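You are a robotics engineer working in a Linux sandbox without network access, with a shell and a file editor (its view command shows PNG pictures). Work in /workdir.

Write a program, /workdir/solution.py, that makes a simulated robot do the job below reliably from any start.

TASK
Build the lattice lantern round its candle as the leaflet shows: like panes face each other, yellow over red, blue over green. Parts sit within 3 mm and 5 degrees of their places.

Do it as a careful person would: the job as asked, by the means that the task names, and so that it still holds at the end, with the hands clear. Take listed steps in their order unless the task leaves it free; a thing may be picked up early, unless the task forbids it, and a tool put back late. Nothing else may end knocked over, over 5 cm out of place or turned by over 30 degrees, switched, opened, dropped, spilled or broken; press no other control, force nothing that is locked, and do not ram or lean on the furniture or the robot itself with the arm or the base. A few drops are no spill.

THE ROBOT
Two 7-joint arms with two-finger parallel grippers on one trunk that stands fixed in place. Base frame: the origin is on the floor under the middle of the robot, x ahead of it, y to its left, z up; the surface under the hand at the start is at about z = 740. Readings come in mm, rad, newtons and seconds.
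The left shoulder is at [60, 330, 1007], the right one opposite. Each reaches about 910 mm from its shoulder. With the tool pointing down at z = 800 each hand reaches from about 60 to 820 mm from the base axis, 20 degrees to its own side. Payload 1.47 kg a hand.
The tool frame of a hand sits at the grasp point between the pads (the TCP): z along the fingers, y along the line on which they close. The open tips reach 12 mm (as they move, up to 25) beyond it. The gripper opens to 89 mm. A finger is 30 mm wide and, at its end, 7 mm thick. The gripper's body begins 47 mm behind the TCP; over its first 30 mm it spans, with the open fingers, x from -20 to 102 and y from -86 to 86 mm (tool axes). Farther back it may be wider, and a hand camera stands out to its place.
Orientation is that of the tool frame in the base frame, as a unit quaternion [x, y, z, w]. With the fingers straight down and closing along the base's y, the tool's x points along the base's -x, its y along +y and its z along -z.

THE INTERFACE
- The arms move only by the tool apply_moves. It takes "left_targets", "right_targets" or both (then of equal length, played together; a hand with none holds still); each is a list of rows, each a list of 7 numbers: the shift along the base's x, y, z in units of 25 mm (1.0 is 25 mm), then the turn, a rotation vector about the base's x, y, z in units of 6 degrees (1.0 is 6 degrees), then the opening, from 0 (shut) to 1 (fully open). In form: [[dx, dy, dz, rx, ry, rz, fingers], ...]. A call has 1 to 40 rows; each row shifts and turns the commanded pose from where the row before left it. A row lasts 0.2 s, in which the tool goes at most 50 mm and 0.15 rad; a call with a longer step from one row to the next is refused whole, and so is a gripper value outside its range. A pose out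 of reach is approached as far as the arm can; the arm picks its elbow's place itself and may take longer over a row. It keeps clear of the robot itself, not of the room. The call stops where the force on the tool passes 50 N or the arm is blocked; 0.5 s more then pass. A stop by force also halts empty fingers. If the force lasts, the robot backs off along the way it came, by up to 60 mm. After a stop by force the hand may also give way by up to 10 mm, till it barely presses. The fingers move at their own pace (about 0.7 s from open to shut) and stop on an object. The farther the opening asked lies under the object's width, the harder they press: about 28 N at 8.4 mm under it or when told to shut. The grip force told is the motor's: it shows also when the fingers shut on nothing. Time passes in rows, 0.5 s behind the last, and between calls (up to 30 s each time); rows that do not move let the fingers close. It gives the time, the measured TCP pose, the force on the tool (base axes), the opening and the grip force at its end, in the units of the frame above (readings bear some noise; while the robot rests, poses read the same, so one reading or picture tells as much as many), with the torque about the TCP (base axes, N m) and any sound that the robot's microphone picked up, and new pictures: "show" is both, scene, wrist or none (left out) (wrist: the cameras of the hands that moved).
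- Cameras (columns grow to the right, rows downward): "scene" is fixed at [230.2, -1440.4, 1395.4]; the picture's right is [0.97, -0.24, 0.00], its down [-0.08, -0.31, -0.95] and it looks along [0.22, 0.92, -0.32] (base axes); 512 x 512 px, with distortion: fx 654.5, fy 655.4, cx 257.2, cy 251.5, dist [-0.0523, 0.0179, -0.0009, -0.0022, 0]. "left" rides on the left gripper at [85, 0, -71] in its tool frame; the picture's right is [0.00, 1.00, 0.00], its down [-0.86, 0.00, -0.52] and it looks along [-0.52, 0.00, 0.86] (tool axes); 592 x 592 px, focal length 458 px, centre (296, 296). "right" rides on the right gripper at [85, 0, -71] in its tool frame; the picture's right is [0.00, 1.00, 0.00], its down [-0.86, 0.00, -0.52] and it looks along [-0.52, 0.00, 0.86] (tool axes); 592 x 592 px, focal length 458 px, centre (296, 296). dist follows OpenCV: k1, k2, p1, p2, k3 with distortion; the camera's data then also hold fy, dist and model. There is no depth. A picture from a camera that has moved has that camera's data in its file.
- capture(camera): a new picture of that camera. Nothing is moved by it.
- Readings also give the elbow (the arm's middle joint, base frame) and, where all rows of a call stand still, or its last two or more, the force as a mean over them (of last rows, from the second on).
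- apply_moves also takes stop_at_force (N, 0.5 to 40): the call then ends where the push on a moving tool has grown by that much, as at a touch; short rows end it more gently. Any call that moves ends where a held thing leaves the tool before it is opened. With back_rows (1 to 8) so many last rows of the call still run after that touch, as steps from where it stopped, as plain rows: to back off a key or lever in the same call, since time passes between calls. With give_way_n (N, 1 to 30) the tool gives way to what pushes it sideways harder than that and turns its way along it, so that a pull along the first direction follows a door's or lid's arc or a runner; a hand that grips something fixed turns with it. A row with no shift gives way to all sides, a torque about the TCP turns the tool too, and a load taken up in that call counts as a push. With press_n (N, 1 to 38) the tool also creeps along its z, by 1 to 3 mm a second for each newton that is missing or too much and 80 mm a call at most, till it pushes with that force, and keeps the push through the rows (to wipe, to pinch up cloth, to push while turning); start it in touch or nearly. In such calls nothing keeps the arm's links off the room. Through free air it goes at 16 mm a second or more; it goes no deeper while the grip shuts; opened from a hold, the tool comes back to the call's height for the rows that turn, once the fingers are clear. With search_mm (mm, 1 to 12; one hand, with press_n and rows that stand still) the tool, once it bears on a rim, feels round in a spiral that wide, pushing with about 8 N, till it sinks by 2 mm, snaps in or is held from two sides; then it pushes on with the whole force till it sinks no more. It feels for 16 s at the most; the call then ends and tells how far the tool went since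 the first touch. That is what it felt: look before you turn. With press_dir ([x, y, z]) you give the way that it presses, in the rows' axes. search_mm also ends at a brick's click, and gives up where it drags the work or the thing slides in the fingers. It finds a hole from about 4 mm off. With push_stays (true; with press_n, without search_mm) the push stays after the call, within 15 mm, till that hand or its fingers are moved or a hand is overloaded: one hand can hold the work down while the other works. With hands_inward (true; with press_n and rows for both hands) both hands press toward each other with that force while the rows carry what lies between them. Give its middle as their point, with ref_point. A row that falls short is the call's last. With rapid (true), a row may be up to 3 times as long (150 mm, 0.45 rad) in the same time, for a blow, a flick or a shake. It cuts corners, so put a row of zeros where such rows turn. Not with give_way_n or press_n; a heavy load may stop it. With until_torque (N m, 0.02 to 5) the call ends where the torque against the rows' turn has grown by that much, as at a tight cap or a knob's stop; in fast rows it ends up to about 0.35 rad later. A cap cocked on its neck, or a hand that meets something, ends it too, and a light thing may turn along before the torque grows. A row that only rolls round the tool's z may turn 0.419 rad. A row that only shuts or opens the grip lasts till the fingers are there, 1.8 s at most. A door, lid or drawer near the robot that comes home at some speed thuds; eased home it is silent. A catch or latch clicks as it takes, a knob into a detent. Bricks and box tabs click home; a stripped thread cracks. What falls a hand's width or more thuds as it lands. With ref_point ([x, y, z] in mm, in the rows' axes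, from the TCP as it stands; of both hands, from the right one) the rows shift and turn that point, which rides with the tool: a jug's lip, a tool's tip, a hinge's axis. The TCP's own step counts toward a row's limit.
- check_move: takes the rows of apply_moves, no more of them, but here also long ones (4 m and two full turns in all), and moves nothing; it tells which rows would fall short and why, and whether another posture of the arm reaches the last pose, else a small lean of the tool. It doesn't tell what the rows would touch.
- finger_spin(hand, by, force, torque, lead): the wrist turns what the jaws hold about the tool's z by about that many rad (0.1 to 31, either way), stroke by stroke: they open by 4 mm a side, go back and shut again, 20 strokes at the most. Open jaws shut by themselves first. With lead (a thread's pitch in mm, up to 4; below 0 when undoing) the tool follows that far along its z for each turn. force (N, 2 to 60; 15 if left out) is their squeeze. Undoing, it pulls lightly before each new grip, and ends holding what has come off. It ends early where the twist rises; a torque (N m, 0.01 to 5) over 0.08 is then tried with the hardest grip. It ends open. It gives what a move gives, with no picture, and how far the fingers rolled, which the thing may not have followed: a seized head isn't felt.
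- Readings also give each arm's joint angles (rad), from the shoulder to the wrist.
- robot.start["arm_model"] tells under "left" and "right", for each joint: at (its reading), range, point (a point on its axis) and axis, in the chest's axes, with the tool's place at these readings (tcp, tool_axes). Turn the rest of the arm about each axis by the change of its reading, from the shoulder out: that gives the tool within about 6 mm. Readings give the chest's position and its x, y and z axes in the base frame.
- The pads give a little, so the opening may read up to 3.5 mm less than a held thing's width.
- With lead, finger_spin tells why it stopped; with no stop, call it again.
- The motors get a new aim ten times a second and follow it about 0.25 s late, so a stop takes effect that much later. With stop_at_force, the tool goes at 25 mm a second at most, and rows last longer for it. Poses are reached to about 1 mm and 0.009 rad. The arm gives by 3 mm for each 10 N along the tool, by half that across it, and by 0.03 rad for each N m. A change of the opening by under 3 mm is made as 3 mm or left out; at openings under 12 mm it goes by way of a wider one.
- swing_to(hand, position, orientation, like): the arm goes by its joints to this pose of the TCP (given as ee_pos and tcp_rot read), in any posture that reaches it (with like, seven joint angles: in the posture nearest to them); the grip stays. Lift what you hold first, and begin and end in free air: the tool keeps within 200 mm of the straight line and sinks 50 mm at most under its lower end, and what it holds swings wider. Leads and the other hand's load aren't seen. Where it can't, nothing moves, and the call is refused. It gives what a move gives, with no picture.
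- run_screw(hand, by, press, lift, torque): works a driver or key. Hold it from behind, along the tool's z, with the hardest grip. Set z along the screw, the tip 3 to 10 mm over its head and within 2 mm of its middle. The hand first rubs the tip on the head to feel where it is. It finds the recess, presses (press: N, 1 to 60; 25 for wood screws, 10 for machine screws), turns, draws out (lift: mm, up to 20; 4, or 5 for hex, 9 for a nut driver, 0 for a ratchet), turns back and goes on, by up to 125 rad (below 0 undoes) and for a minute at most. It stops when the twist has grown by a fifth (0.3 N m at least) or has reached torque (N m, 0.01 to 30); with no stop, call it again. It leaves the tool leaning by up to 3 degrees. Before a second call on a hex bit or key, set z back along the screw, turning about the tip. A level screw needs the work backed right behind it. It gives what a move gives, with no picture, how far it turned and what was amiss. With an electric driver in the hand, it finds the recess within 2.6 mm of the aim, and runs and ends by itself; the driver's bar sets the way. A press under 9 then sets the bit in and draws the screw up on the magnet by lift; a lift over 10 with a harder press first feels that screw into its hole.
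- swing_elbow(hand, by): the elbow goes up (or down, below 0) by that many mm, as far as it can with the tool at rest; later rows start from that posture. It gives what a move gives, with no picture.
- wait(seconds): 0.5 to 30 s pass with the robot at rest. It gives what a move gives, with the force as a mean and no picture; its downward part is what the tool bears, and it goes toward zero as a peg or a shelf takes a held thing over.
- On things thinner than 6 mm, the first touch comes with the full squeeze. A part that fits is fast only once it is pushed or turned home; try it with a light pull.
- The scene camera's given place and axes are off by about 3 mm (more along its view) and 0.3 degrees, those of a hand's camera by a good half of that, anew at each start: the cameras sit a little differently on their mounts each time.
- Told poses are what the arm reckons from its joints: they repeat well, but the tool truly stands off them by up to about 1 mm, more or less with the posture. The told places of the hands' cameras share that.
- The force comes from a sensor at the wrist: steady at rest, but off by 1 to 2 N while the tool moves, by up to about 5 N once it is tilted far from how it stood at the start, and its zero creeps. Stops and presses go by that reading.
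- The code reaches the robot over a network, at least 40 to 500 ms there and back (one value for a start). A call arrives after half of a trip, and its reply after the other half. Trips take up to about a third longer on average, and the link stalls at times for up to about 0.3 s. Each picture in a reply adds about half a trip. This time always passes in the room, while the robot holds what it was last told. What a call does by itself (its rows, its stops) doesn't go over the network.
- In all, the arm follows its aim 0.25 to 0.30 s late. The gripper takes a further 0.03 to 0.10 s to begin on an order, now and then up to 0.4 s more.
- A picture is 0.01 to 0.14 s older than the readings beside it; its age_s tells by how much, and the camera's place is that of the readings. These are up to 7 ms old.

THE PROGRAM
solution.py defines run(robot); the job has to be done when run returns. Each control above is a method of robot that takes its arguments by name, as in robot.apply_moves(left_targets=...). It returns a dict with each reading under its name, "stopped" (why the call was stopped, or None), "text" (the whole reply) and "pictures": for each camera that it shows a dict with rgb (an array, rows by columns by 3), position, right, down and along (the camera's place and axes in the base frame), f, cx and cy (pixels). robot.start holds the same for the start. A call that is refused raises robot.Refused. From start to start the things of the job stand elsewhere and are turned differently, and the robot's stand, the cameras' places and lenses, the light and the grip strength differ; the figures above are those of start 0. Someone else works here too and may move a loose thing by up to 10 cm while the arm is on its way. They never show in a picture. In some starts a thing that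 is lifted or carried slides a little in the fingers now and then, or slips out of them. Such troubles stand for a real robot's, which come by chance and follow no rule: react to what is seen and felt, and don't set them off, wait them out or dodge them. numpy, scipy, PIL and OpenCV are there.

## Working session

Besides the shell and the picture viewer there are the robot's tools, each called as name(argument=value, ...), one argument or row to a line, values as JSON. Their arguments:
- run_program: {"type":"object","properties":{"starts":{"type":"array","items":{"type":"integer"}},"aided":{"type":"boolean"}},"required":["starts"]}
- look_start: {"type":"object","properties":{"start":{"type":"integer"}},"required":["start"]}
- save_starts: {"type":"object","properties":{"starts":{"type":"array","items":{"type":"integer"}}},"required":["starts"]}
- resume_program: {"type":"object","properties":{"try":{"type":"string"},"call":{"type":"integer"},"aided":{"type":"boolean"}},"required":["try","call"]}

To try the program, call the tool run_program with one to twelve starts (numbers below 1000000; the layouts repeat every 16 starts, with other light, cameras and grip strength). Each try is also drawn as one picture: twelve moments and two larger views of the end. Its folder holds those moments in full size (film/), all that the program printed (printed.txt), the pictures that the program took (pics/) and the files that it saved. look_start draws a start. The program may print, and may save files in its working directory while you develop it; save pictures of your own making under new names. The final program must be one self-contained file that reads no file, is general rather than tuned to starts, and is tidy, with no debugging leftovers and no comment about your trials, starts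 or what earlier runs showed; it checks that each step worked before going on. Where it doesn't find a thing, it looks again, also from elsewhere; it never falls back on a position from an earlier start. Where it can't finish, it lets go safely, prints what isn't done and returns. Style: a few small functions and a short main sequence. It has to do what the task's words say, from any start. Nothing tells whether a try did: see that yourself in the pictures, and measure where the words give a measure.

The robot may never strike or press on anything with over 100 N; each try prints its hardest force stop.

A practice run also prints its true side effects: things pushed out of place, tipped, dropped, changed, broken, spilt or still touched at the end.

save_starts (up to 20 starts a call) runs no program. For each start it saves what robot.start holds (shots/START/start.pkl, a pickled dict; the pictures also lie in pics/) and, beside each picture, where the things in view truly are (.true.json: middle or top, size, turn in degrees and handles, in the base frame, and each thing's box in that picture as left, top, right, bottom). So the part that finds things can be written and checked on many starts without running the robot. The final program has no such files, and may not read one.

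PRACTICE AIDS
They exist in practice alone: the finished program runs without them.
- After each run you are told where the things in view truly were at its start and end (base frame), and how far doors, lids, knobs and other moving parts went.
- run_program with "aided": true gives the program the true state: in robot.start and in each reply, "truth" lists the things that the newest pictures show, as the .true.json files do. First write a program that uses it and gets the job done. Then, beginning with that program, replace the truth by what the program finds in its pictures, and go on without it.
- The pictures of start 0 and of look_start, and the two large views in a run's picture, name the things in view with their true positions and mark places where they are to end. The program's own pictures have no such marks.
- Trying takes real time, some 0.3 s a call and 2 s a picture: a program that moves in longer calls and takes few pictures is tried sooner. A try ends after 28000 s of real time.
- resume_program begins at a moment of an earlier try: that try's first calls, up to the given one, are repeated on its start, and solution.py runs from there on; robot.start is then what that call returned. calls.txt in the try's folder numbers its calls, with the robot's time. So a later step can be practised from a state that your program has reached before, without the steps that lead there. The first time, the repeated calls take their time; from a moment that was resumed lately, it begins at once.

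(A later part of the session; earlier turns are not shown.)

```bash
cd /workdir/dev && cat p7_job.py
```

```text
# ---------------------------------------------------------------- picking up

def measure_part(bench, arm, part, views, starts, rounds):
    """A part's pose in close pictures, and how well they agree. One that the other hand holds may have slid in it."""
    giver, rack = bench.other(arm), Part(RACK, bench.board_poses[RACK])
    racked = part.kind in PANES and part.bulk.gap(rack.bulk) < 15
    if racked:
        bench.find_board(views, RACK, [rack.pose @ shift(aside * X) for aside in (-12, -6, 6, 12)])
    blockers = bench.blockers(but=part)
    if giver.hold:
        more = [shift(out * giver.pose[:3, 2] - down * Z) @ part.pose for out in (0, 7) for down in (0, 6, 12)]
    else:
        more = [guess for guess, _ in guesses(views, part.kind, 1, blockers, disc(pos(part.pose), 30))]
    pose, score = search(views, part.kind, starts + more, blockers, rounds)
    return in_rack(pose, bench.board_poses[RACK]) if racked else pose, score


def inspect(bench, arm, part):
    """Measures a part from close by, and from more sides if it is not clear or lies askew."""
    views = bench.look_round(arm, pos(part.pose))
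    pose, score = measure_part(bench, arm, part, views, [part.pose], 4)
    if score < SURE + 0.1 or tilt(pose) > 12:
        views += bench.look_round(arm, pos(part.pose), (30, 120, 240), back=30)
        pose, score = measure_part(bench, arm, part, views, [part.pose, pose], 12)
    if score < SURE:
        bench.doubt(part)
        raise Setback(f"the {part.kind.name} is not where it was seen")
    if part.kind is CANDLE and abs(pose[2, 2]) < 0.7:
        pose = max((pose, pose @ turn(Y, 180)), key=lambda end: wick_contrast(views, end, bench.blockers(but=part)))
    part.pose = pose


def backed_off(tool, distance):
    """The tool's pose farther up, with the fingers kept in their planes."""
    closing = tool[:3, 1]
    return shift(distance * unit(Z - closing[2] * closing)) @ tool


def has_room(tool, grip, margin, obstacles):
    """Whether a hand can come down to a pose, and open and shut there."""
    hand = hand_bulk(grip.width, grip.opening, margin)
    return all(hand.at(backed_off(tool, height)).gap(obstacles) > 0.3 for height in (0, 35, 90))


def entry(place):
    """How far above its place a part first meets what guides it."""
    if place.kind in (RAIL, *PANES):
        return 124 - carry(place.pose, place.kind.shape.corners)[:, 2].min()
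    return 13


def seating(bench, arm, grip, place):
    """The best of the like poses in which a part can be set in its place with this grip, if there is one."""
    options, obstacles = [], bench.things()
    for likeness in place.kind.likenesses:
        tool = bench.base.pose @ place.pose @ likeness @ grip.tool
        above = lifted(tool, entry(place) + 5)
        if likeness[2, 2] > 0 and arm.reaches(above) and has_room(tool, grip, 1, obstacles):
            options.append((abs(arm.roll(tool) - 180) - 4 * min(arm.spare_reach(above), 40), place.pose @ likeness))
    return min(options, key=lambda option: option[0])[1] if options else None


def choose_grip(bench, arm, part, place):
    """The best grip for which there is room, and the like pose of the part that it refers to.

    With no place given, any grip will do. Grips like those that have just failed are shunned.
    """
    options, obstacles = [], bench.obstacles(arm, but=part)
    for likeness, grip in itertools.product(part.kind.likenesses, GRIPS[part.kind]):
        pose = part.pose @ likeness
        tool = pose @ grip.rock @ grip.tool
        jams = grip.rock[2, 2] < 1 and angle((pose @ grip.rock)[:3, 2], Z) > 10.5
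        if tool[2, 2] < -0.68 and not jams and (grip.use != MOVE or not place) and arm.reaches(lifted(tool, grip.depth + 12)):
            cost = grip.cost + angle(tool[:3, 2], -Z) / 2 + abs(arm.roll(tool) - 180) / 30
            cost += sum(70 * np.exp(-np.hypot(*difference(tool, failed)) / 25) for failed in bench.failed_grips)
            options += [(cost, 4, grip, pose, tool), (cost + 10, 1, grip, pose, tool)]
    for cost, margin, grip, pose, tool in sorted(options, key=lambda option: option[0]):
        if cost < 200 and has_room(tool, grip, margin, obstacles):
            if not place or grip.use == PASS or seating(bench, arm, grip, place) is not None:
                return grip, pose
    return None


def grasp(bench, arm, part, grip, pose):
    """Shuts the hand on a part, after a last look from just above it."""
    reach = grip.rock @ grip.tool
    arm.set_fingers(grip.opening)
    bench.travel(arm, pose @ reach)
    arm.move(arm.leant(backed_off(pose @ reach, grip.depth + 22), pos(pose)), step=15)
    views, blockers = [bench.look(arm)], bench.blockers(but=part)
    seen = fit(views, part.kind, pose, shift(pos(pose)), [1.5, 1.5, 0.1, 0.05, 0.05, 0.5], blockers, (7, 4, 2))
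    tool = seen @ reach
    bench.failed_grips += [tool @ spin for spin in spins(2)]
    if difference(seen, pose)[0] > 4 or edge_agreement(views, (part.kind, seen, blockers)) < LIKELY:
        raise Setback(f"the {part.kind.name} has moved")
    arm.move(backed_off(tool, grip.depth + 6), step=8)
    tare = arm.weight
    if arm.feel(tool, force=6):
        if arm.pose[2, 3] > tool[2, 3] + 0.4 * grip.depth:
            raise Setback(f"the fingers met something on their way to the {part.kind.name}")
        arm.move(lifted(arm.pose, 1))
    arm.set_fingers(0)
    arm.hold = Hold(part.kind, grip, inv(arm.pose) @ seen @ grip.rock, seen @ grip.rock, tare)
    if not arm.holding():
        raise Setback(f"the fingers did not shut on the {part.kind.name}")
    bench.loose = [other for other in bench.loose if other is not part]


def lift(bench, arm):
    """Draws what the hand holds straight out of its holder, and raises it."""
    start = arm.pose
    arm.move(lifted(start, 20), step=6)
    if arm.hold.kind in (POST, *PANES) and arm.weight > arm.hold.tare + 3:
        arm.feel(start)
        arm.release()
        raise Setback("the part sticks in its holder")
    bench.rise(arm)
    check_hold(arm)
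    bench.failed_grips = []


def check_hold(arm):
    if not arm.holding():
        raise Setback(f"the {arm.hold.kind.name} has slipped out of the fingers")


def offering(bench, giver):
    """A level pose over the table in which a hand holds its part upright, and the posture for it."""
    level = turn(X, 90 * giver.sign) @ turn(Z, 90 * giver.sign)
    roll = max((0, 90, 180, 270), key=lambda roll: (level @ turn(Z, -roll * giver.sign) @ giver.hold.pose)[2, 2])
    hand, things = hand_bulk(0, WIDE_OPEN) + FOREARM + giver.load, bench.things()
    options = []
    for x, y, height in itertools.product(range(420, 601, 30), range(0, 181, 30), range(190, 311, 20)):
        pose = shift(x, y * giver.sign, TABLE + height) @ level @ turn(Z, -roll * giver.sign)
        if bench.other(giver).distance(pose) < EASY_REACH:
            aside = length((pos(pose) - pos(bench.base.pose))[:2])
            options.append((height - min(read_map(bench.table, pos(pose)), 120) - min(aside, 110), pose))
    for _, pose in sorted(options, key=lambda option: option[0]):
        if min(hand.at(pose @ shift(0, 0, -back)).gap(things) for back in (0, 70)) > 15:
            return pose, [0.17, 0.21, 0.02, 2.28, 1.72, 1.45, np.radians(roll) - 2.5]
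    raise Setback("there is no room to pass the part from hand to hand")


def pass_over(bench, giver, place):
    """Turns a part upright that was taken lying, and has the other hand take it from above."""
    taker = bench.other(giver)
    pose, posture = offering(bench, giver)
    high = TABLE + 330 - pose[2, 3]
    giver.move(giver.leant(lifted(giver.pose, 50), pos(giver.pose)))
    giver.go(giver.down_at(pos(pose) + [0, 120 * giver.sign, high], 180 + np.degrees(posture[6])))
    with suppress(Setback):
        giver.swing(lifted(pose, high), posture)
    giver.move(lifted(pose, high))
    giver.move(pose)
    check_hold(giver)
    part = Part(place.kind, giver.pose @ giver.hold.pose)
    inspect(bench, taker, part)
    choice = choose_grip(bench, taker, part, place)
    if not choice or choice[0].use != SEAT:
        raise Setback(f"the other hand cannot take the {place.kind.name}")
    grasp(bench, taker, part, *choice)
    taker.hold.returnable, bench.failed_grips = False, []
    giver.release()
    giver.move(giver.pose @ shift(0, 0, -70), step=12)
    giver.move(lifted(giver.pose @ shift(0, 0, -90), high))
    bench.park(giver)
    return taker


def fetch(bench, place):
    """Takes up a part for this place, the handiest first, and returns the arm that holds it upright."""
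    for _ in range(3):
        options = [(bench.nearest_arm(part.pose), part) for part in bench.loose if part.kind is place.kind]
        if not options:
            raise Setback(f"no {place.kind.name} is to be seen")
        options.sort(key=lambda option: (not choose_grip(bench, *option, place), option[0].distance(option[1].pose)))
        for arm, part in options:
            inspect(bench, arm, part)
            choice = choose_grip(bench, arm, part, place)
            if choice:
                grasp(bench, arm, part, *choice)
                lift(bench, arm)
                return pass_over(bench, arm, place) if arm.hold.grip.use == PASS else arm
        make_room(bench, [part for _, part in options])
    raise Setback(f"the {place.kind.name} is still hemmed in")


# -------------------------------------------------------------- setting down

def free_spots(bench, part, area, room):
    """Poses, within an area of the table, that leave so much room round a part; the nearest come first."""
    corners, others = carry(part.pose, part.kind.shape.corners) - pos(part.pose), bench.things(but=part) + bench.boards
    middles = np.mgrid[380:760:10, -560:561:10, TABLE:TABLE + 1].reshape(3, -1).T - corners[:, 2].min() * Z
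    for middle in middles[length(middles - pos(part.pose)).argsort()]:
        spot = shift(middle - pos(part.pose)) @ part.pose
        if read_map(area, middle, *(middle + corners)) > room - 5 and Part(part.kind, spot).bulk.gap(others) > room:
            yield spot


def put_down(bench, arm, pose):
    """Lowers the held part onto a pose under it, and lets go."""
    tool = pose @ inv(arm.hold.pose)
    arm.move(lifted(tool, min(50, arm.pose[2, 3] - tool[2, 3])), step=15)
    arm.feel(lifted(tool, -8), force=10)
    arm.release()
    arm.move(backed_off(arm.pose, 45), step=8)
    bench.rise(arm)


def put_away(bench, arm):
    """Puts the held part back where it came from, or else on a free spot."""
    hold, obstacles = arm.hold, bench.things() + bench.boards
    spots = (spot for room in (35, 22, 8) for spot in free_spots(bench, Part(hold.kind, hold.origin), bench.bare, room)
             if arm.distance(spot) < EASY_REACH + 60 and difference(spot, hold.origin)[0] > 30
             and arm.reaches(spot @ inv(hold.pose)) and has_room(spot @ inv(hold.pose), hold.grip, 4, obstacles))
    spot = hold.origin if hold.returnable else next(spots, None)
    if spot is None:
        raise Setback("there is no free spot on the table")
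    bench.travel(arm, spot @ inv(hold.pose))
    put_down(bench, arm, spot)
    bench.loose.append(Part(hold.kind, spot))


def make_room(bench, hemmed_in):
    """Sets one of the parts that cannot be taken as they should on a free spot, or else a neighbour."""
    gaps = {part: part.bulk.gap(bulk_of(hemmed_in)) for part in bench.loose if part not in hemmed_in}
    for part in hemmed_in + [part for part in sorted(gaps, key=gaps.get) if gaps[part] < 70]:
        arm = bench.nearest_arm(part.pose)
        if choose_grip(bench, arm, part, None):
            inspect(bench, arm, part)
            choice = choose_grip(bench, arm, part, None)
            if choice:
                grasp(bench, arm, part, *choice)
                lift(bench, arm)
                arm.hold.returnable = False
                put_away(bench, arm)
                return
    raise Setback(f"there is no room to take the {hemmed_in[0].kind.name}")


def bring_base_near(bench):
    """Carries the base by its ring to where both arms reach all of it, unless it stands there."""
    base = bench.base
    if max(arm.distance(base.pose) for arm in bench.arms) < EASY_REACH + 5 and angle(base.pose[:3, 2], Z) < 2:
        return
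    arm, others = bench.nearest_arm(base.pose), bench.things(but=base)
    inspect(bench, arm, base)
    choice = choose_grip(bench, arm, base, None)
    spot = next((levelled(spot) for spot in free_spots(bench, base, bench.table, 22)
                 if max(each.distance(spot) for each in bench.arms) < EASY_REACH - 5
                 and all(base.bulk.at(shift(share * (pos(spot) - pos(base.pose)) + 12 * Z)).gap(others) > 0
                         for share in (0.2, 0.4, 0.6, 0.8))), None)
    if not choice or spot is None:
        raise Setback("the base cannot be brought nearer")
    grasp(bench, arm, base, choice[0], choice[1])
    spot = spot @ inv(base.pose) @ choice[1]
    arm.move(lifted(arm.pose, 20), step=5)
    arm.feel(lifted(spot @ inv(arm.hold.pose), arm.hold.origin[2, 3] + 20 - spot[2, 3]))
    base.pose = arm.pose @ arm.hold.pose
    base.pose[2, 3] = spot[2, 3]
    put_down(bench, arm, base.pose)
    inspect(bench, arm, base)
    if difference(base.pose, spot)[0] > 8:
        raise Setback("the base did not get to its spot")


# ------------------------------------------------------------------ building

AIM_OFFSETS = [(0, 0), (0, 0), (1.5, 0), (-1.5, 0), (0, 1.5), (0, -1.5)]
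PLAY_IN_FINGERS = {FRAME: [0.5, 0.3, 3, 1.5, 1, 0.3], ROOF: [0.03, 0.03, 3, 0.05, 0.05, 3]}


def sight_held(bench, arm, view):
    """Measures how the part sits in the fingers, for it may have slid down in them."""
    hold, blockers = arm.hold, bench.things()
    tool = view.tool
    frame = shift(carry(tool, 15 * Z)) @ turn(Z, heading(tool[:, 1]) - 90)
    leeway = PLAY_IN_FINGERS.get(hold.kind, [0.5, 0.3, 3, 0.3, 1, 0.3])
    results = []
    for slide in (0, 3, 6, 9, 12, 15, -3):
        pose = fit([view], hold.kind, lifted(tool @ hold.pose, -slide), frame, leeway, blockers, (6, 4, 2))
        results.append((edge_agreement([view], (hold.kind, pose, blockers)) - 0.003 * abs(slide), inv(tool) @ pose))
    hold.pose = max(results, key=lambda result: result[0])[1]


def sight_lantern(bench, views, noise=0.0):
    """Measures where the lantern stands, and tells whether that is still about where it stood.

    A change of less than noise is put down to the pictures.
    """
    pose, score = bench.measure_lantern(views, bench.base.pose)
    change = difference(pose, bench.base.pose)[0]
    if score < LIKELY or change > 5:
        return False
    if change > noise:
        bench.base.pose = pose
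    return True


def sight(bench, arm):
    """Looks at the held part and the lantern, and tells whether that stood where it should; if not, finds it."""
    view = bench.look(arm)
    check_hold(arm)
    sight_held(bench, arm, view)
    view.hands += arm.load.at(view.tool)
    if sight_lantern(bench, [view], noise=2.5 if arm.hold.kind is ROOF else 0):
        return True
    views = bench.look_round(arm, pos(bench.base.pose), back=20, higher=80)
    for view in views:
        view.hands += arm.load.at(view.tool)
    bench.find_lantern(views)
    return False


def lower_into(bench, arm, place, offset):
    """Lowers the held part into its place, and tells whether it went home."""
    goal = seating(bench, arm, arm.hold.grip, place)
    if goal is None:
        raise Setback(f"the place of the {place.kind.name} is out of reach")

    def tool(height):
        return shift(*offset, height) @ bench.base.pose @ goal @ inv(arm.hold.pose)

    bench.travel(arm, tool(0) @ shift(-25, 0, 0))
    if not sight(bench, arm):
        return False
    arm.move(bench.aloft(arm, tool(0)))
    arm.move(tool(entry(place) + 16), step=15)
    if not sight(bench, arm):
        return False
    arm.move(tool(entry(place) + 10), step=5)
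    arm.feel(tool(-8))
    check_hold(arm)
    if arm.pose[2, 3] > tool(3)[2, 3]:
        sight_held(bench, arm, bench.look(arm))
    if arm.pose[2, 3] < tool(4.5)[2, 3]:
        return True
    arm.move(tool(entry(place) + 10), step=6)
    return False


def install(bench, place):
    """Fetches a part and sets it in its place. One that slips out on the way is looked for there first."""
    arm, home = fetch(bench, place), False
    with suppress(Setback):
        home = any(lower_into(bench, arm, place, offset) for offset in AIM_OFFSETS)
    if arm.holding() and not home:
        raise Setback(f"the {place.kind.name} does not go into its place")
    depth = arm.hold.grip.depth
    arm.release()
    bench.seated.append(place)
    if home:
        arm.move(lifted(arm.pose, max(depth + 5, entry(place))), step=12)
    else:
        check_places(bench, [place])


def in_place(bench, views, place):
    goal, blockers = bench.base.pose @ place.pose, bench.blockers(but=place)
    pose = fit(views, place.kind, goal, goal, [2, 2, 2, 0.1, 0.1, 1], blockers, (7, 5, 3, 2))
    off, turned = difference(pose, goal)
    return (agreement(views, (place.kind, pose, blockers)) > LIKELY and off < (2.3 if place.kind is ROOF else 3)
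            and (turned < 4 or place.kind is CANDLE))


def check_places(bench, places):
    """Looks at the lantern from all sides. A part that is not in its place counts as loose again."""
    arm, views = min(bench.arms, key=lambda arm: difference(arm.pose, bench.base.pose)[0]), []
    for rolls in ((45, 135, 225, 315), (90, 180, 270)):
        views += bench.look_round(arm, carry(bench.base.pose, places[0].pose[2, 3] * Z), rolls, back=35)
        if not sight_lantern(bench, views):
            raise Setback("the lantern has moved")
        places = [place for place in places if not in_place(bench, views, place)]
        if not places:
            return
    for place in places:
        bench.seated.remove(place)
        starts = [lifted(bench.base.pose @ place.pose, height) for height in np.arange(0, entry(place) + 5, 6)]
        pose, score = search(views, place.kind, starts, bench.blockers(), 4)
        if score > SURE:
            bench.loose.append(Part(place.kind, pose))
    raise Setback(f"the {places[0].kind.name} is not in its place")


def do_step(bench, step):
    for place in step:
        if place not in bench.seated:
            if not bench.seated:
                bring_base_near(bench)
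            install(bench, place)
    check_places(bench, step)


def free_hands(bench):
    """Puts down whatever is held, and takes both hands out of the way."""
    for arm in sorted(bench.arms, key=lambda arm: arm.holding()):
        with suppress(Setback):
            if arm.holding():
                put_away(bench, arm)
        with suppress(Setback):
            if arm.hold:
                arm.release()
            bench.park(arm)


def persist(bench, action, *arguments, tries=12):
    """Does an action; after a setback it frees the hands, looks for the parts anew and tries again."""
    for attempt in range(tries):
        try:
            if attempt and action is not take_stock:
                bench.find_parts(bench.survey(scatter=min(20 * attempt, 60)))
            return action(bench, *arguments)
        except Setback as setback:
            print(f"Setback: {setback}.")
            free_hands(bench)
    raise Setback("too many setbacks")


def run(robot):
    bench = Bench(robot)
    try:
        persist(bench, take_stock)
        for step in STEPS:
            persist(bench, do_step, step)
        print("The lantern is built.")
    except Setback:
        missing = [place.kind.name for step in STEPS for place in step if place not in bench.seated]
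        print("Not done: " + (", ".join(missing) or "the last check of the lantern") + ".")
    free_hands(bench)
```

```bash
cd /workdir/dev && cat p6_bench.py && cat t9.py && cat ed.py
```

```text
# ----------------------------------------------------------------- the bench

EASY_REACH = 640.0
# Places of the left hand, and rolls, from which it overlooks its half of the table.
OUTLOOKS = [(430, 470, 70), (650, 470, 85), (690, 320, 180), (650, 130, 290), (430, 130, 300), (440, 330, 335)]


class Bench:
    """The two arms and what is known of the things on the table."""

    def __init__(self, robot):
        self.arms = [Arm(robot, "left"), Arm(robot, "right")]
        self.random = np.random.default_rng(0)
        self.table = self.bare = self.likely = self.base = None
        self.leaflet, self.board_poses = Boxes(), {}
        self.loose, self.seated, self.failed_grips = [], [], []

    def other(self, arm):
        return self.arms[arm is self.arms[0]]

    def nearest_arm(self, pose):
        return min(self.arms, key=lambda arm: arm.distance(pose))

    @property
    def boards(self):
        return bulk_of(Part(*board) for board in self.board_poses.items())

    def lantern(self, but=None):
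        """The room taken by the base and the parts on it."""
        if self.base is None or but is self.base:
            return Boxes()
        return self.base.bulk + bulk_of(place for place in self.seated if place is not but).at(self.base.pose)

    def things(self, but=None):
        return self.leaflet + self.lantern(but) + bulk_of(part for part in self.loose if part is not but)

    def blockers(self, but=None):
        """What may hide a part from a camera."""
        return self.things(but) + self.boards.at(shift(0, 0, -2))

    def obstacles(self, arm, but=None):
        """What a hand has to keep clear of."""
        table = Boxes.around(box((250, 1200), 900, (TABLE - 50, TABLE)))
        return self.things(but) + self.boards + table + self.other(arm).bulk

    def aloft(self, arm, pose):
        """The pose above this one at which the hand, with what it holds, passes over everything."""
        top = (self.lantern() + bulk_of(self.loose)).corners()[..., 2].max(initial=TABLE + 155)
        other = self.other(arm)
        if other.hold:
            top = max(top, other.pose[2, 3] + max(60, 110 * other.pose[2, 0]),
                      other.load.at(other.pose).corners()[..., 2].max())
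        points = carry(arm.hold.pose, arm.hold.kind.shape.corners) if arm.hold else 25 * Z[None]
        raised = lifted(pose, max(0, top + 28 - carry(pose, points)[:, 2].min()))
        return arm.leant(raised, carry(raised, points).mean(0) * [1, 1, 0] + (top + 28) * Z)

    def rise(self, arm):
        pose = self.aloft(arm, arm.pose)
        if pose[2, 3] > arm.pose[2, 3] + 5:
            arm.move(pose)

    def travel(self, arm, pose):
        """Brings the hand over a pose, with the other one out of its way."""
        if not self.other(arm).hold:
            self.park(self.other(arm))
        self.rise(arm)
        arm.go(self.aloft(arm, pose))

    def park(self, arm):
        place = arm.shoulder + [300, 70 * arm.sign, 70]
        if length(pos(arm.pose) - place) > 20:
            self.rise(arm)
            arm.go(arm.down_at(place, 250))

    def look(self, arm):
        arm.move(arm.pose)
        picture = arm.robot.capture(camera=arm.side)["pictures"][arm.side]
        return View(picture, arm, arm.bulk + self.other(arm).bulk)

    def look_round(self, arm, point, rolls=(60, 180, 300), back=0.0, higher=0.0):
        """Pictures of a point from several sides."""
        if not arm.hold:
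            arm.set_fingers(WIDE_OPEN)
        views = []
        for roll in sorted(rolls, reverse=bool(arm.roll(arm.pose) > 180)):
            pose = arm.down_at(point, roll) @ shift(back, 0, 0)
            pose[2, 3] = max(TABLE + 208, point[2] + 120) + higher
            self.travel(arm, arm.leant(pose, point))
            views.append(self.look(arm))
        return views

    def survey(self, scatter=0.0):
        """Pictures of the whole table, from places that are scattered by so much."""
        views = []
        for arm in self.arms:
            self.rise(arm)
            arm.set_fingers(WIDE_OPEN)
            for x, y, roll in OUTLOOKS + scatter * self.random.uniform(-1, 1, (len(OUTLOOKS), 3)):
                self.travel(arm, arm.down_at(np.array([x, y * arm.sign, TABLE + 310]), np.clip(roll, 25, 335)))
                views.append(self.look(arm))
            if arm.table_tint is None:
                arm.table_tint = table_tint(views[-len(OUTLOOKS):])
        return views

    def woodwork(self, pose):
        """The base and the posts and frame on it, were it at this pose, each with what may hide it."""
        pieces, around = [Part(BASE, UPRIGHT), *self.seated], self.blockers(but=self.base)
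        return [(piece.kind, pose @ piece.pose, around + bulk_of(p for p in pieces if p is not piece).at(pose))
                for piece in pieces if piece.kind in (BASE, POST, FRAME)]

    def measure_lantern(self, views, start):
        """The lantern's pose on the table near a start, and how well the pictures agree with it."""
        sights = [sight for kind, pose, blockers in self.woodwork(start)
                  for sight in sights_of(views, kind, pose, start, blockers)]
        pose = start @ nudge(align(sights, ON_TABLE, (10, 7, 5, 3, 2)))
        return pose, agreement(views, *self.woodwork(pose))

    def find_lantern(self, views):
        """Finds the base with the parts on it, in its old place or elsewhere."""
        before = self.base.pose
        starts = [shift((pos(guess) - pos(before)) * [1, 1, 0]) @ before
                  @ turn(Z, wrap(heading(guess[:, 0]) - heading(before[:, 0]), 90))
                  for guess, _ in guesses(views, BASE, 3, self.leaflet, self.likely, TABLE)]
        pose, score = max((self.measure_lantern(views, start) for start in [before, *starts]), key=lambda r: r[1])
        if score < LIKELY:
            raise Setback("the lantern is not to be seen")
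        self.base.pose = pose

    def find_base(self, views):
        found = find(views, BASE, 1, self.leaflet, self.likely, TABLE)
        if not found:
            raise Setback("the base is not to be seen")
        self.base = found[0]

    def find_board(self, views, kind, starts):
        """Finds a board where it lay before, or near one of the starts."""
        things, before = self.things(), [self.board_poses[kind]] if kind in self.board_poses else []
        poses = [fit(views, kind, start, start, ON_TABLE, things, (10, 7, 5, 3, 2)) for start in before + starts]
        if not poses:
            raise Setback(f"the {kind.name} is not to be seen")
        self.board_poses[kind] = max(poses, key=lambda pose: agreement(views, (kind, pose, things)))

    def find_parts(self, views):
        """Finds the base, the parts that are not on it, and their boards."""
        self.loose = [part for part in self.loose if abs(pos(inv(self.base.pose) @ part.pose)[:2]).max() < 55]
        if self.seated:
            self.find_lantern(views)
        else:
            self.find_base(views)
        wanted = [place.kind for step in STEPS for place in step if place not in self.seated]
        for kind in (FRAME, ROOF, POST, CANDLE, BLUE, YELLOW, GREEN, RED, RAIL):
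            count = wanted.count(kind) - sum(part.kind is kind for part in self.loose)
            if count > 0:
                self.loose += find(views, kind, count, self.things(), self.likely)
        posts, panes = ([part for part in self.loose if part.kind in kinds] for kinds in ([POST], PANES))
        self.find_board(views, STAND, board_guesses(posts, CUPS))
        self.find_board(views, RACK, board_guesses(panes, SLOTS))
        for pane in panes:
            pane.pose = in_rack(pane.pose, self.board_poses[RACK])

    def doubt(self, part):
        """Makes the place of a part that a close look did not bear out less likely in later searches."""
        self.loose = [other for other in self.loose if other is not part]
        self.likely *= 1 - 0.4 * disc(pos(part.pose), 16)


def table_tint(views):
    """The tints of the table, as those of most of what is bright in front of the robot."""
    points = np.mgrid[450:720:8, -450:450:8, TABLE:TABLE + 1].reshape(3, -1).T
    found = np.vstack([sample(tints(view.rgb), view.project(points)[None])[0][view.shows(points, view.hands)]
                       for view in views])
    return np.median(found[found[:, 2] > np.percentile(found[:, 2], 90) - 0.5], 0)


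def calibrate(bench, arm, middle):
    """Measures how the camera sits on the hand, from the fingertips and the base seen from all sides.

    The arm's offset is then chosen so that it sees the top of the base at middle.
    """
    views = bench.look_round(arm, middle, (40, 220)) + bench.look_round(arm, middle, (130, 310), higher=80)
    bench.find_base(views)
    base, mount, blockers = bench.base.pose, arm.told_mount, bench.things(but=bench.base)
    sights = [(view, BASE.shape, BASE.colour, blockers + view.hands,
               lambda x, tool=view.tool: inv(tool @ mount @ nudge(x[:6])) @ base @ nudge(x[6:])) for view in views]
    fingertips = fingertips_shape()
    sights += [(view, fingertips, "black", Boxes(), lambda x: inv(mount @ nudge(x[:6]))) for view in views]
    x = align(sights, [1.5, 1.5, 3, 0.17, 0.17, 0.17, 5, 5, 5, 2, 2, 3], (14, 10, 6, 3, 2, 2))
    arm.mount, base = mount @ nudge(x[:6]), levelled(base @ nudge(x[6:]))
    if min(agreement([view], (BASE, base, blockers)) for view in views) < SURE or length(middle - pos(base)) > 8:
        raise Setback("the pictures of the base do not agree")
    change = middle - pos(base)
    arm.offset, arm.pose, bench.base.pose = arm.offset + change, shift(change) @ arm.pose, shift(change) @ base


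def take_stock(bench):
    """Finds the table, the leaflet, the parts and their boards, and calibrates the cameras."""
    views = bench.survey(scatter=0 if bench.table is None else 40)
    (bench.table, bench.bare), bench.leaflet = find_table(views), find_leaflet(views)
    bench.likely = ramp(bench.table, -50, 40)
    bench.find_parts(views)
    middle = pos(bench.base.pose) * [1, 1, 0] + (TABLE - BASE.shape.corners[:, 2].min()) * Z
    for arm in reversed(bench.arms):
        calibrate(bench, arm, middle)
    bench.find_parts(views)
    if len(bench.loose) < sum(map(len, STEPS)):
        bench.find_parts(views + bench.survey(scatter=50))


from replay import *
import time
def G(c): return 'None' if not c else '%s w%d d%.1f c%.0f'%(c[0].use[3:7],c[0].width,c[0].depth,c[0].cost)
for d in sys.argv[1:]:
    r=Run(d);ks=[k for k,c in enumerate(r.calls) if c[0]=='parts'];b,(v,)=r.call(ks[1]);b.table,b.bare=find_table(v);b.likely=ramp(b.table,-50,40);b.board_poses={}
    b.find_parts(v);print(d,len(b.loose),['%.2f'%agreement(v,(K,T,b.things())) for K,T in b.board_poses.items()],[round(angle(p.pose[:3,2],Z)) for p in b.loose if p.kind in PANES],end=' ')
    b.base.pose=r.call(len(r.calls)-1)[0].base.pose
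    for s in STEPS:
      for pl in s:
        o=[(p,choose_grip(b,b.nearest_arm(p.pose),p,pl)) for p in b.loose if p.kind is pl.kind]
        if not o: print('MISSING',pl.kind.name,end=' ');continue
        p,c=min(o,key=lambda x:(not x[1],b.nearest_arm(x[0].pose).distance(x[0].pose)))
        if not c or c[0].cost>20 or c[0].use!=SEAT: print('|',p.kind.name,G(c),'' if c else P(p.pose)+G(choose_grip(b,b.nearest_arm(p.pose),p,None)),end=' ')
        b.loose.remove(p);b.seated.append(pl)
    print(flush=True)
import re
def sub(f,*pairs):
    s=open(f).read()
    for a,b in zip(pairs[::2],pairs[1::2]):
        assert s.count(a)==1,(f,s.count(a),a)
        s=s.replace(a,b)
    open(f,'w').write(s)
def redef(f,name,text,indent=''):
    s=open(f).read()
    m=re.search(r'^%s(def|class) %s\b.*?\n(?=\n*(^ {0,%d}[^\s)]|\Z))'%(indent,name,len(indent)),s,re.S|re.M)
    assert m,name
    open(f,'w').write(s[:m.start()]+text.lstrip('\n')+(s[m.end():] if text else s[m.end():].lstrip('\n')))
```

```bash
cd /workdir/dev && cat p1_shapes.py p2_fit.py
```

```text
"""Builds the lattice lantern round its candle, in the order of the leaflet.

Things are found by their colours in the hand cameras' pictures and measured by
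fitting their edges. Lengths are in mm and angles in degrees; a pose is a 4 x 4
matrix in the robot's base frame.
"""
import itertools
from contextlib import suppress
from dataclasses import dataclass

import cv2
import numpy as np
from scipy.spatial import ConvexHull
from scipy.spatial.transform import Rotation

X, Y, Z = np.eye(3)


# ------------------------------------------------------------------ geometry

def shift(*offset):
    pose = np.eye(4)
    pose[:3, 3] = np.ravel(offset)
    return pose


def lifted(pose, height):
    return shift(0, 0, height) @ pose


def turn(axis, degrees=1.0):
    pose = np.eye(4)
    pose[:3, :3] = cv2.Rodrigues(np.radians(np.asarray(axis, float) * degrees))[0]
    return pose


def inv(pose):
    return np.linalg.inv(pose)


def pos(pose):
    return pose[:3, 3].copy()


def carry(pose, points):
    return points @ pose[:3, :3].T + pose[:3, 3]


def rotvec(pose):
    return Rotation.from_matrix(pose[:3, :3]).as_rotvec(degrees=True)


def length(vectors):
    return np.linalg.norm(vectors, axis=-1)


def unit(vectors):
    return vectors / np.maximum(length(vectors), 1e-9)[..., None]


def heading(vector):
    return np.degrees(np.arctan2(vector[1], vector[0]))


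def angle(a, b):
    return np.degrees(np.arccos(np.clip(unit(a) @ unit(b), -1, 1)))


def wrap(degrees, period=360):
    return (degrees + period / 2) % period - period / 2


def nudge(x):
    """The pose given by a shift x[:3] and a rotation vector x[3:6]."""
    pose = turn(x[3:6])
    pose[:3, 3] = x[:3]
    return pose


def about(frame, change):
    """A change that is given in a frame, as seen from the base frame."""
    return frame @ change @ inv(frame)


def difference(a, b):
    """How far two poses lie apart, in mm and in degrees."""
    return length(pos(a) - pos(b)), length(rotvec(inv(a) @ b))


class Boxes:
    """Oriented boxes, each with a middle, three axes (rows) and half sizes."""

    def __init__(self, middles=(), axes=(), halves=()):
        self.middles = np.reshape(middles, (-1, 3))
        self.axes = np.reshape(axes, (-1, 3, 3))
        self.halves = np.reshape(halves, (-1, 3))

    @staticmethod
    def around(*pieces):
        low = np.array([p.min(0) for p in pieces])
        high = np.array([p.max(0) for p in pieces])
        return Boxes((low + high) / 2, [np.eye(3)] * len(pieces), (high - low) / 2)

    def at(self, pose):
        return Boxes(carry(pose, self.middles), self.axes @ pose[:3, :3].T, self.halves)

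    def __add__(self, other):
        return Boxes(np.vstack([self.middles, other.middles]), np.vstack([self.axes, other.axes]),
                     np.vstack([self.halves, other.halves]))

    def corners(self):
        return self.middles[:, None] + (box(1, 1, 1) * self.halves[:, None]) @ self.axes

    def gap(self, other):
        """The least clearance to other boxes; below 0 where they overlap."""
        if not len(self.middles) or not len(other.middles):
            return np.inf
        a, b = np.broadcast_arrays(self.axes[:, None], other.axes[None])
        crossed = np.cross(a[..., None, :], b[..., None, :, :]).reshape(*a.shape[:2], 9, 3)
        ways = unit(np.concatenate([a, b, crossed + 1e-6], 2)).swapaxes(2, 3)
        apart = np.abs((self.middles[:, None] - other.middles)[:, :, None] @ ways)
        apart -= self.halves[:, None, None] @ np.abs(a @ ways)
        apart -= other.halves[None, :, None] @ np.abs(b @ ways)
        return apart.max(3).min()

    def hide(self, points, eye, margin=0.0):
        """Which points the boxes hide from an eye."""
        origin = np.einsum("bij,bj->bi", self.axes, eye - self.middles)[..., None]
        rays = self.axes @ (points - eye).T + 1e-9
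        half = (self.halves + margin)[..., None] * np.sign(rays)
        enter, leave = ((-half - origin) / rays).max(1), ((half - origin) / rays).min(1)
        return ((enter < leave) & (enter < 1) & (enter > 0)).any(0)


# -------------------------------------------------------------------- shapes

def box(x, y, z):
    """Corners of a box; a single number stands for a span from minus to plus."""
    spans = [(-s, s) if np.isscalar(s) else s for s in (x, y, z)]
    return np.array(list(itertools.product(*spans)), float)


def hull(*pieces):
    return np.vstack(pieces)


def round_piece(*profile, sides=24):
    """Corners of a turned piece, from pairs of radius and height."""
    turns = np.arange(sides) * 2 * np.pi / sides
    return np.array([[r * np.cos(t), r * np.sin(t), z] for r, z in profile for t in turns])


def fourfold(piece):
    return [carry(turn(Z, 90 * k), piece).round(6) for k in range(4)]


class Shape:
    """A rigid thing made of convex pieces, with points along its edges.

    Marks are further pieces whose edges show but which hide nothing. Bulk is a
    rougher outline, for keeping clear of the thing.
    """

    def __init__(self, *pieces, marks=(), bulk=None):
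        hulls = [ConvexHull(p) for p in pieces]
        planes = [np.unique(h.equations.round(5), axis=0) for h in hulls]
        self.planes = np.vstack(planes)
        self.firsts = np.cumsum([0] + [len(p) for p in planes[:-1]])
        self.corners = np.vstack(pieces)
        self.bulk = Boxes.around(*(bulk or [self.corners]))
        edges = np.vstack([self.edge_points(h) for h in hulls])
        edges = np.vstack([edges[self.exposed(edges)]] + [self.mark_points(m) for m in marks])
        self.points, self.tangents, self.face_a, self.face_b = edges.swapaxes(0, 1)
        self.sharp = (self.face_a * self.face_b).sum(1) < 0.9
        cloud = np.random.default_rng(0).uniform(self.corners.min(0), self.corners.max(0), (3000, 3))
        self.filling = cloud[self.contains(cloud, 0.7)][:150]

    @staticmethod
    def spread(start, end, face_a, face_b):
        size = length(end - start)
        count = int(1.6 * np.sqrt(size) - 1)
        return [[start + (end - start) * (k + 0.5) / count, (end - start) / size, face_a, face_b]
                for k in range(count)]

    def edge_points(self, convex):
        normals, found = convex.equations[:, :3], []
        for i, k in np.ndindex(convex.neighbors.shape):
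            j = convex.neighbors[i, k]
            if j > i and normals[i] @ normals[j] < 0.9999:
                ends = convex.points[np.delete(convex.simplices[i], k)]
                found += self.spread(*ends, normals[i], normals[j])
        return np.reshape(found, (-1, 4, 3))

    def mark_points(self, loop):
        found = []
        for start, end in zip(loop, np.roll(loop, 1, 0)):
            outward = unit((start + end) / 2 - loop.mean(0))
            found += self.spread(start, end, Z, unit(Z - outward))
        return np.reshape(found, (-1, 4, 3))

    def exposed(self, edges):
        """Which edge points have both of their faces in the open."""
        points, _, a, b = edges.swapaxes(0, 1)
        cosine = (a * b).sum(1, keepdims=True)
        return ~(self.contains(points + 0.05 * a + 0.2 * unit(a * cosine - b))
                 | self.contains(points + 0.05 * b + 0.2 * unit(b * cosine - a)))

    def contains(self, points, depth=0.0):
        heights = points @ self.planes[:, :3].T + self.planes[:, 3]
        return (np.maximum.reduceat(heights, self.firsts, 1) < -depth).any(1)

    def hit(self, points, ways):
        """Which rays, from these points along these ways, meet the shape."""
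        slopes = ways @ self.planes[:, :3].T + 1e-9
        reach = -(points @ self.planes[:, :3].T + self.planes[:, 3] + 0.02) / slopes
        enter = np.maximum.reduceat(np.where(slopes < 0, reach, 0), self.firsts, 1)
        leave = np.minimum.reduceat(np.where(slopes > 0, reach, np.inf), self.firsts, 1)
        return (np.maximum(enter, 0) < leave).any(1)


# ------------------------------------------------------------------ pictures

def ramp(values, low, high):
    return np.clip((values - low) / (high - low), 0, 1)


def tints(rgb):
    """Red and blue against green, and the brightness, all as logarithms."""
    red, green, blue = cv2.split(np.log(cv2.GaussianBlur(np.float32(rgb), (0, 0), 0.7) + 8))
    return np.dstack([red - green, blue - green, green])


# How much a pixel looks like each material, from its tints less those of the table.
COLOURS = {
    "wood": lambda r, b, v: ramp(r + b / 2, 0.06, 0.14) * ramp(r, 0.0, 0.1) * ramp(r, 0.95, 0.7),
    "red": lambda r, b, v: ramp(r + b / 2, 0.3, 0.7) * ramp(r, 0.2, 0.4),
    "green": lambda r, b, v: ramp(r + b / 2, -0.1, -0.35) * ramp(r, -0.03, -0.15) * ramp(b, 0.25, 0.1),
    "blue": lambda r, b, v: ramp(b + r, 0.25, 0.5) * ramp(b, 0.2, 0.5) * ramp(v, -2.2, -1.8),
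    "yellow": lambda r, b, v: ramp(r + b / 2, -0.08, -0.16) * ramp(b, -0.1, -0.3) * ramp(r, -0.35, -0.2),
    "white": lambda r, b, v: ramp(b - r, 0.15, 0.28) * ramp(b, 0.6, 0.45) * ramp(r, -0.5, -0.35) * ramp(v, -0.7, -0.35),
    "black": lambda r, b, v: ramp(v, -0.6, -1.2),
    "table": lambda r, b, v: ramp(abs(r + b / 2), 0.1, 0.06) * ramp(abs(b - 0.03), 0.28, 0.2) * ramp(v, -0.6, -0.4),
    "any": lambda r, b, v: np.ones_like(v),
}


class View:
    """A picture from a hand's camera, with the tool's pose and the hands in it."""

    def __init__(self, picture, camera, hands):
        self.rgb = np.asarray(picture["rgb"], np.uint8)
        self.camera = camera
        self.told_tool = camera_pose(picture) @ inv(camera.told_mount)
        self.focal = picture["f"]
        self.centre = np.array([picture["cx"], picture["cy"]]) - 0.5
        self.hands = hands
        self.smooth = cv2.GaussianBlur(np.float32(self.rgb), (0, 0), 0.6)
        self.masks = {}

    @property
    def tool(self):
        return shift(self.camera.offset) @ self.told_tool

    @property
    def pose(self):
        return self.tool @ self.camera.mount

    def mask(self, colour):
        if colour not in self.masks:
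            self.masks[colour] = np.float32(COLOURS[colour](*cv2.split(tints(self.rgb) - self.camera.table_tint)))
        return self.masks[colour]

    def pixels(self, seen):
        """Pixels of points that are given in the camera's frame."""
        return seen[..., :2] / np.maximum(seen[..., 2:], 1e-3) * self.focal + self.centre

    def project(self, points):
        return self.pixels(carry(inv(self.pose), points))

    def shows(self, points, blockers):
        pixels = self.project(points)
        shown = ((pixels > 3) & (pixels < np.array(self.rgb.shape[1::-1]) - 4)).all(1)
        shown[shown] = ~blockers.hide(points[shown], pos(self.pose), 0.3)
        return shown

    def uncovered(self, boxes):
        """A mask of the pixels that none of the boxes falls on."""
        free = np.ones(self.rgb.shape[:2], np.float32)
        for corners in carry(inv(self.pose), boxes.corners()):
            if corners[:, 2].min() > 1:
                cv2.fillConvexPoly(free, cv2.convexHull(np.int32(self.pixels(corners))), 0)
        return free


def camera_pose(picture):
    pose = shift(picture["position"])
    pose[:3, :3] = Rotation.from_matrix(np.transpose([picture[k] for k in ("right", "down", "along")])).as_matrix()
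    return pose


def sample(image, pixels):
    pixels = np.float32(np.clip(pixels, -1, 2000))
    return cv2.remap(image, pixels[..., 0], pixels[..., 1], cv2.INTER_LINEAR, borderMode=cv2.BORDER_REPLICATE)


# ------------------------------------------------------------- fitting edges

class Trace:
    """The edges that a picture shows near those which a shape should have there."""

    def __init__(self, view, shape, colour, seen, blockers, radius):
        self.view = view
        self.points, self.normals, self.outline = self.visible_edges(shape, seen, blockers)
        self.origins = view.pixels(carry(seen, self.points))
        self.offsets = self.strengths = np.zeros((0, 1))
        if len(self.points):
            self.search(colour, radius)

    def visible_edges(self, shape, seen, blockers):
        eye = pos(inv(seen))
        sight = unit(eye - shape.points)
        facing = np.array([(shape.face_a * sight).sum(1), (shape.face_b * sight).sum(1)])
        contour = facing[0] * facing[1] <= 0
        keep = np.flatnonzero(contour | (shape.sharp & (facing.min(0) > 0.1)))
        keep = keep[~shape.hit(shape.points[keep], sight[keep])]
        keep = keep[self.view.shows(carry(self.view.pose @ seen, shape.points[keep]), blockers)]
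        points, sight, tangents = shape.points[keep], sight[keep], shape.tangents[keep]
        outward = unit(np.cross(sight, tangents))
        outward *= np.where((outward * (shape.face_a + shape.face_b)[keep]).sum(1) < 0, -1, 1)[:, None]
        outline = contour[keep] & ~shape.hit(points + 0.3 * outward + 200 * sight, -sight)
        here, along, beside = (self.view.pixels(carry(seen, points + way)) for way in (0, tangents, outward))
        normals = unit(along - here) @ [[0, 1], [-1, 0]]
        return points, normals * np.sign((normals * (beside - here)).sum(1))[:, None], outline

    def search(self, colour, radius):
        """Finds the steps in colour across each edge; on the outline, those that leave the material count most."""
        steps = np.arange(-radius - 3, radius + 3.1, 0.5)
        lines = self.origins[:, None] + steps[:, None] * self.normals[:, None]
        sideways = (self.normals @ [[0, 1], [-1, 0]])[:, None]
        profile = sum(sample(self.view.smooth, lines + k * sideways) for k in (-1.5, 0, 1.5)) / 3
        slope = length(np.roll(profile, -1, 1) - np.roll(profile, 1, 1))
        before, after = np.roll(slope, 1, 1), np.roll(slope, -1, 1)
        offsets = steps + 0.25 * (after - before) / np.maximum(2 * slope - before - after, 1e-6)
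        strengths = slope ** 2 / (slope ** 2 + 7 ** 2) * ((slope > before) & (slope >= after))
        mask = sample(self.view.mask(colour), lines)
        leaving = sum(np.roll(mask, k, 1) - np.roll(mask, -k, 1) for k in (2, 4, 6)) / 3
        leaving = np.maximum(leaving, 0) * slope / cv2.dilate(slope + 1e-6, np.ones((1, 13)))
        strengths *= 0.25 + 0.75 * self.outline[:, None] * leaving
        best = 6 + np.argsort(-strengths[:, 6:-6], 1)[:, :4]
        self.offsets, self.strengths = (np.take_along_axis(a, best, 1) for a in (offsets, strengths))

    def across(self, seen):
        return ((self.view.pixels(carry(seen, self.points)) - self.origins) * self.normals).sum(1)

    def match(self, seen, width):
        """For each point, the way to the likeliest edge in pixels, and its weight."""
        errors = self.offsets - self.across(seen)[:, None]
        weights = self.strengths * np.exp(-0.5 * np.minimum((errors / width) ** 2, 50))
        best = np.arange(len(errors)), weights.argmax(1)
        return np.clip(errors[best], -50, 50), weights[best]


def align(sights, leeway, radii):
    """The parameters with which shapes lie best on their edges in the pictures.

    A sight is a view, a shape, its colour, what may hide it, and a function from the
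    parameters to the shape's pose in the camera's frame. Leeway tells how far each
    parameter is likely to lie from 0.
    """
    leeway = np.asarray(leeway, float)
    x, probes = np.zeros(len(leeway)), 0.01 * np.eye(len(leeway))
    for radius in radii:
        traces = []
        for view, shape, colour, blockers, seen in sights:
            trace = Trace(view, shape, colour, seen(x), blockers, radius)
            traces.append((trace, seen, np.array([trace.across(seen(x + p)) for p in probes]) / 0.01))
        for width in radius * np.array([0.6, 0.5, 0.4, 0.3, 0.3]):
            normal, pull = np.diag(leeway ** -2), -x / leeway ** 2
            for trace, seen, slopes in traces:
                errors, weights = trace.match(seen(x), width)
                weighted = slopes * weights * np.where(trace.outline, 1, min(1, 3 / radius)) / (1 + width ** 2)
                normal, pull = normal + weighted @ slopes.T, pull + weighted @ errors
            x = x + np.linalg.solve(normal, pull)
    return x


def sights_of(views, kind, pose, frame, blockers):
    """Sights of a part whose parameters are shifts along, and turns about, the axes of frame."""
    tail = inv(frame) @ pose
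    return [(view, kind.shape, kind.colour, blockers + view.hands,
             lambda x, head=inv(view.pose) @ frame: head @ nudge(x) @ tail) for view in views]


def fit(views, kind, pose, frame, leeway, blockers, radii):
    """Refines a part's pose. Leeway is given along and about the axes of frame."""
    return about(frame, nudge(align(sights_of(views, kind, pose, frame, blockers), leeway, radii))) @ pose


def edge_agreement(views, *pieces):
    """How well the pictures show the edges of some pieces, from 0 to 1.

    A piece is a kind of part, its pose and what may hide it.
    """
    edges = [np.zeros(4)]
    for view, (kind, pose, blockers) in itertools.product(views, pieces):
        seen = inv(view.pose) @ pose
        trace = Trace(view, kind.shape, kind.colour, seen, blockers + view.hands, 3)
        edges.append(trace.match(seen, 1.0)[1] * np.where(trace.outline, 1, 3))
    return np.sqrt(np.concatenate(edges)).mean()


def agreement(views, *pieces):
    """As edge_agreement, but less where the pieces do not show their colours."""
    filling = [np.zeros(4)]
    for view, (kind, pose, blockers) in itertools.product(views, pieces):
        inside = carry(pose, kind.shape.filling)
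        shown = view.shows(inside, blockers + view.hands)
        filling.append(sample(view.mask(kind.colour), view.project(inside)[None])[0][shown])
    return edge_agreement(views, *pieces) * ramp(np.concatenate(filling).mean(), 0.0, 0.45)
```

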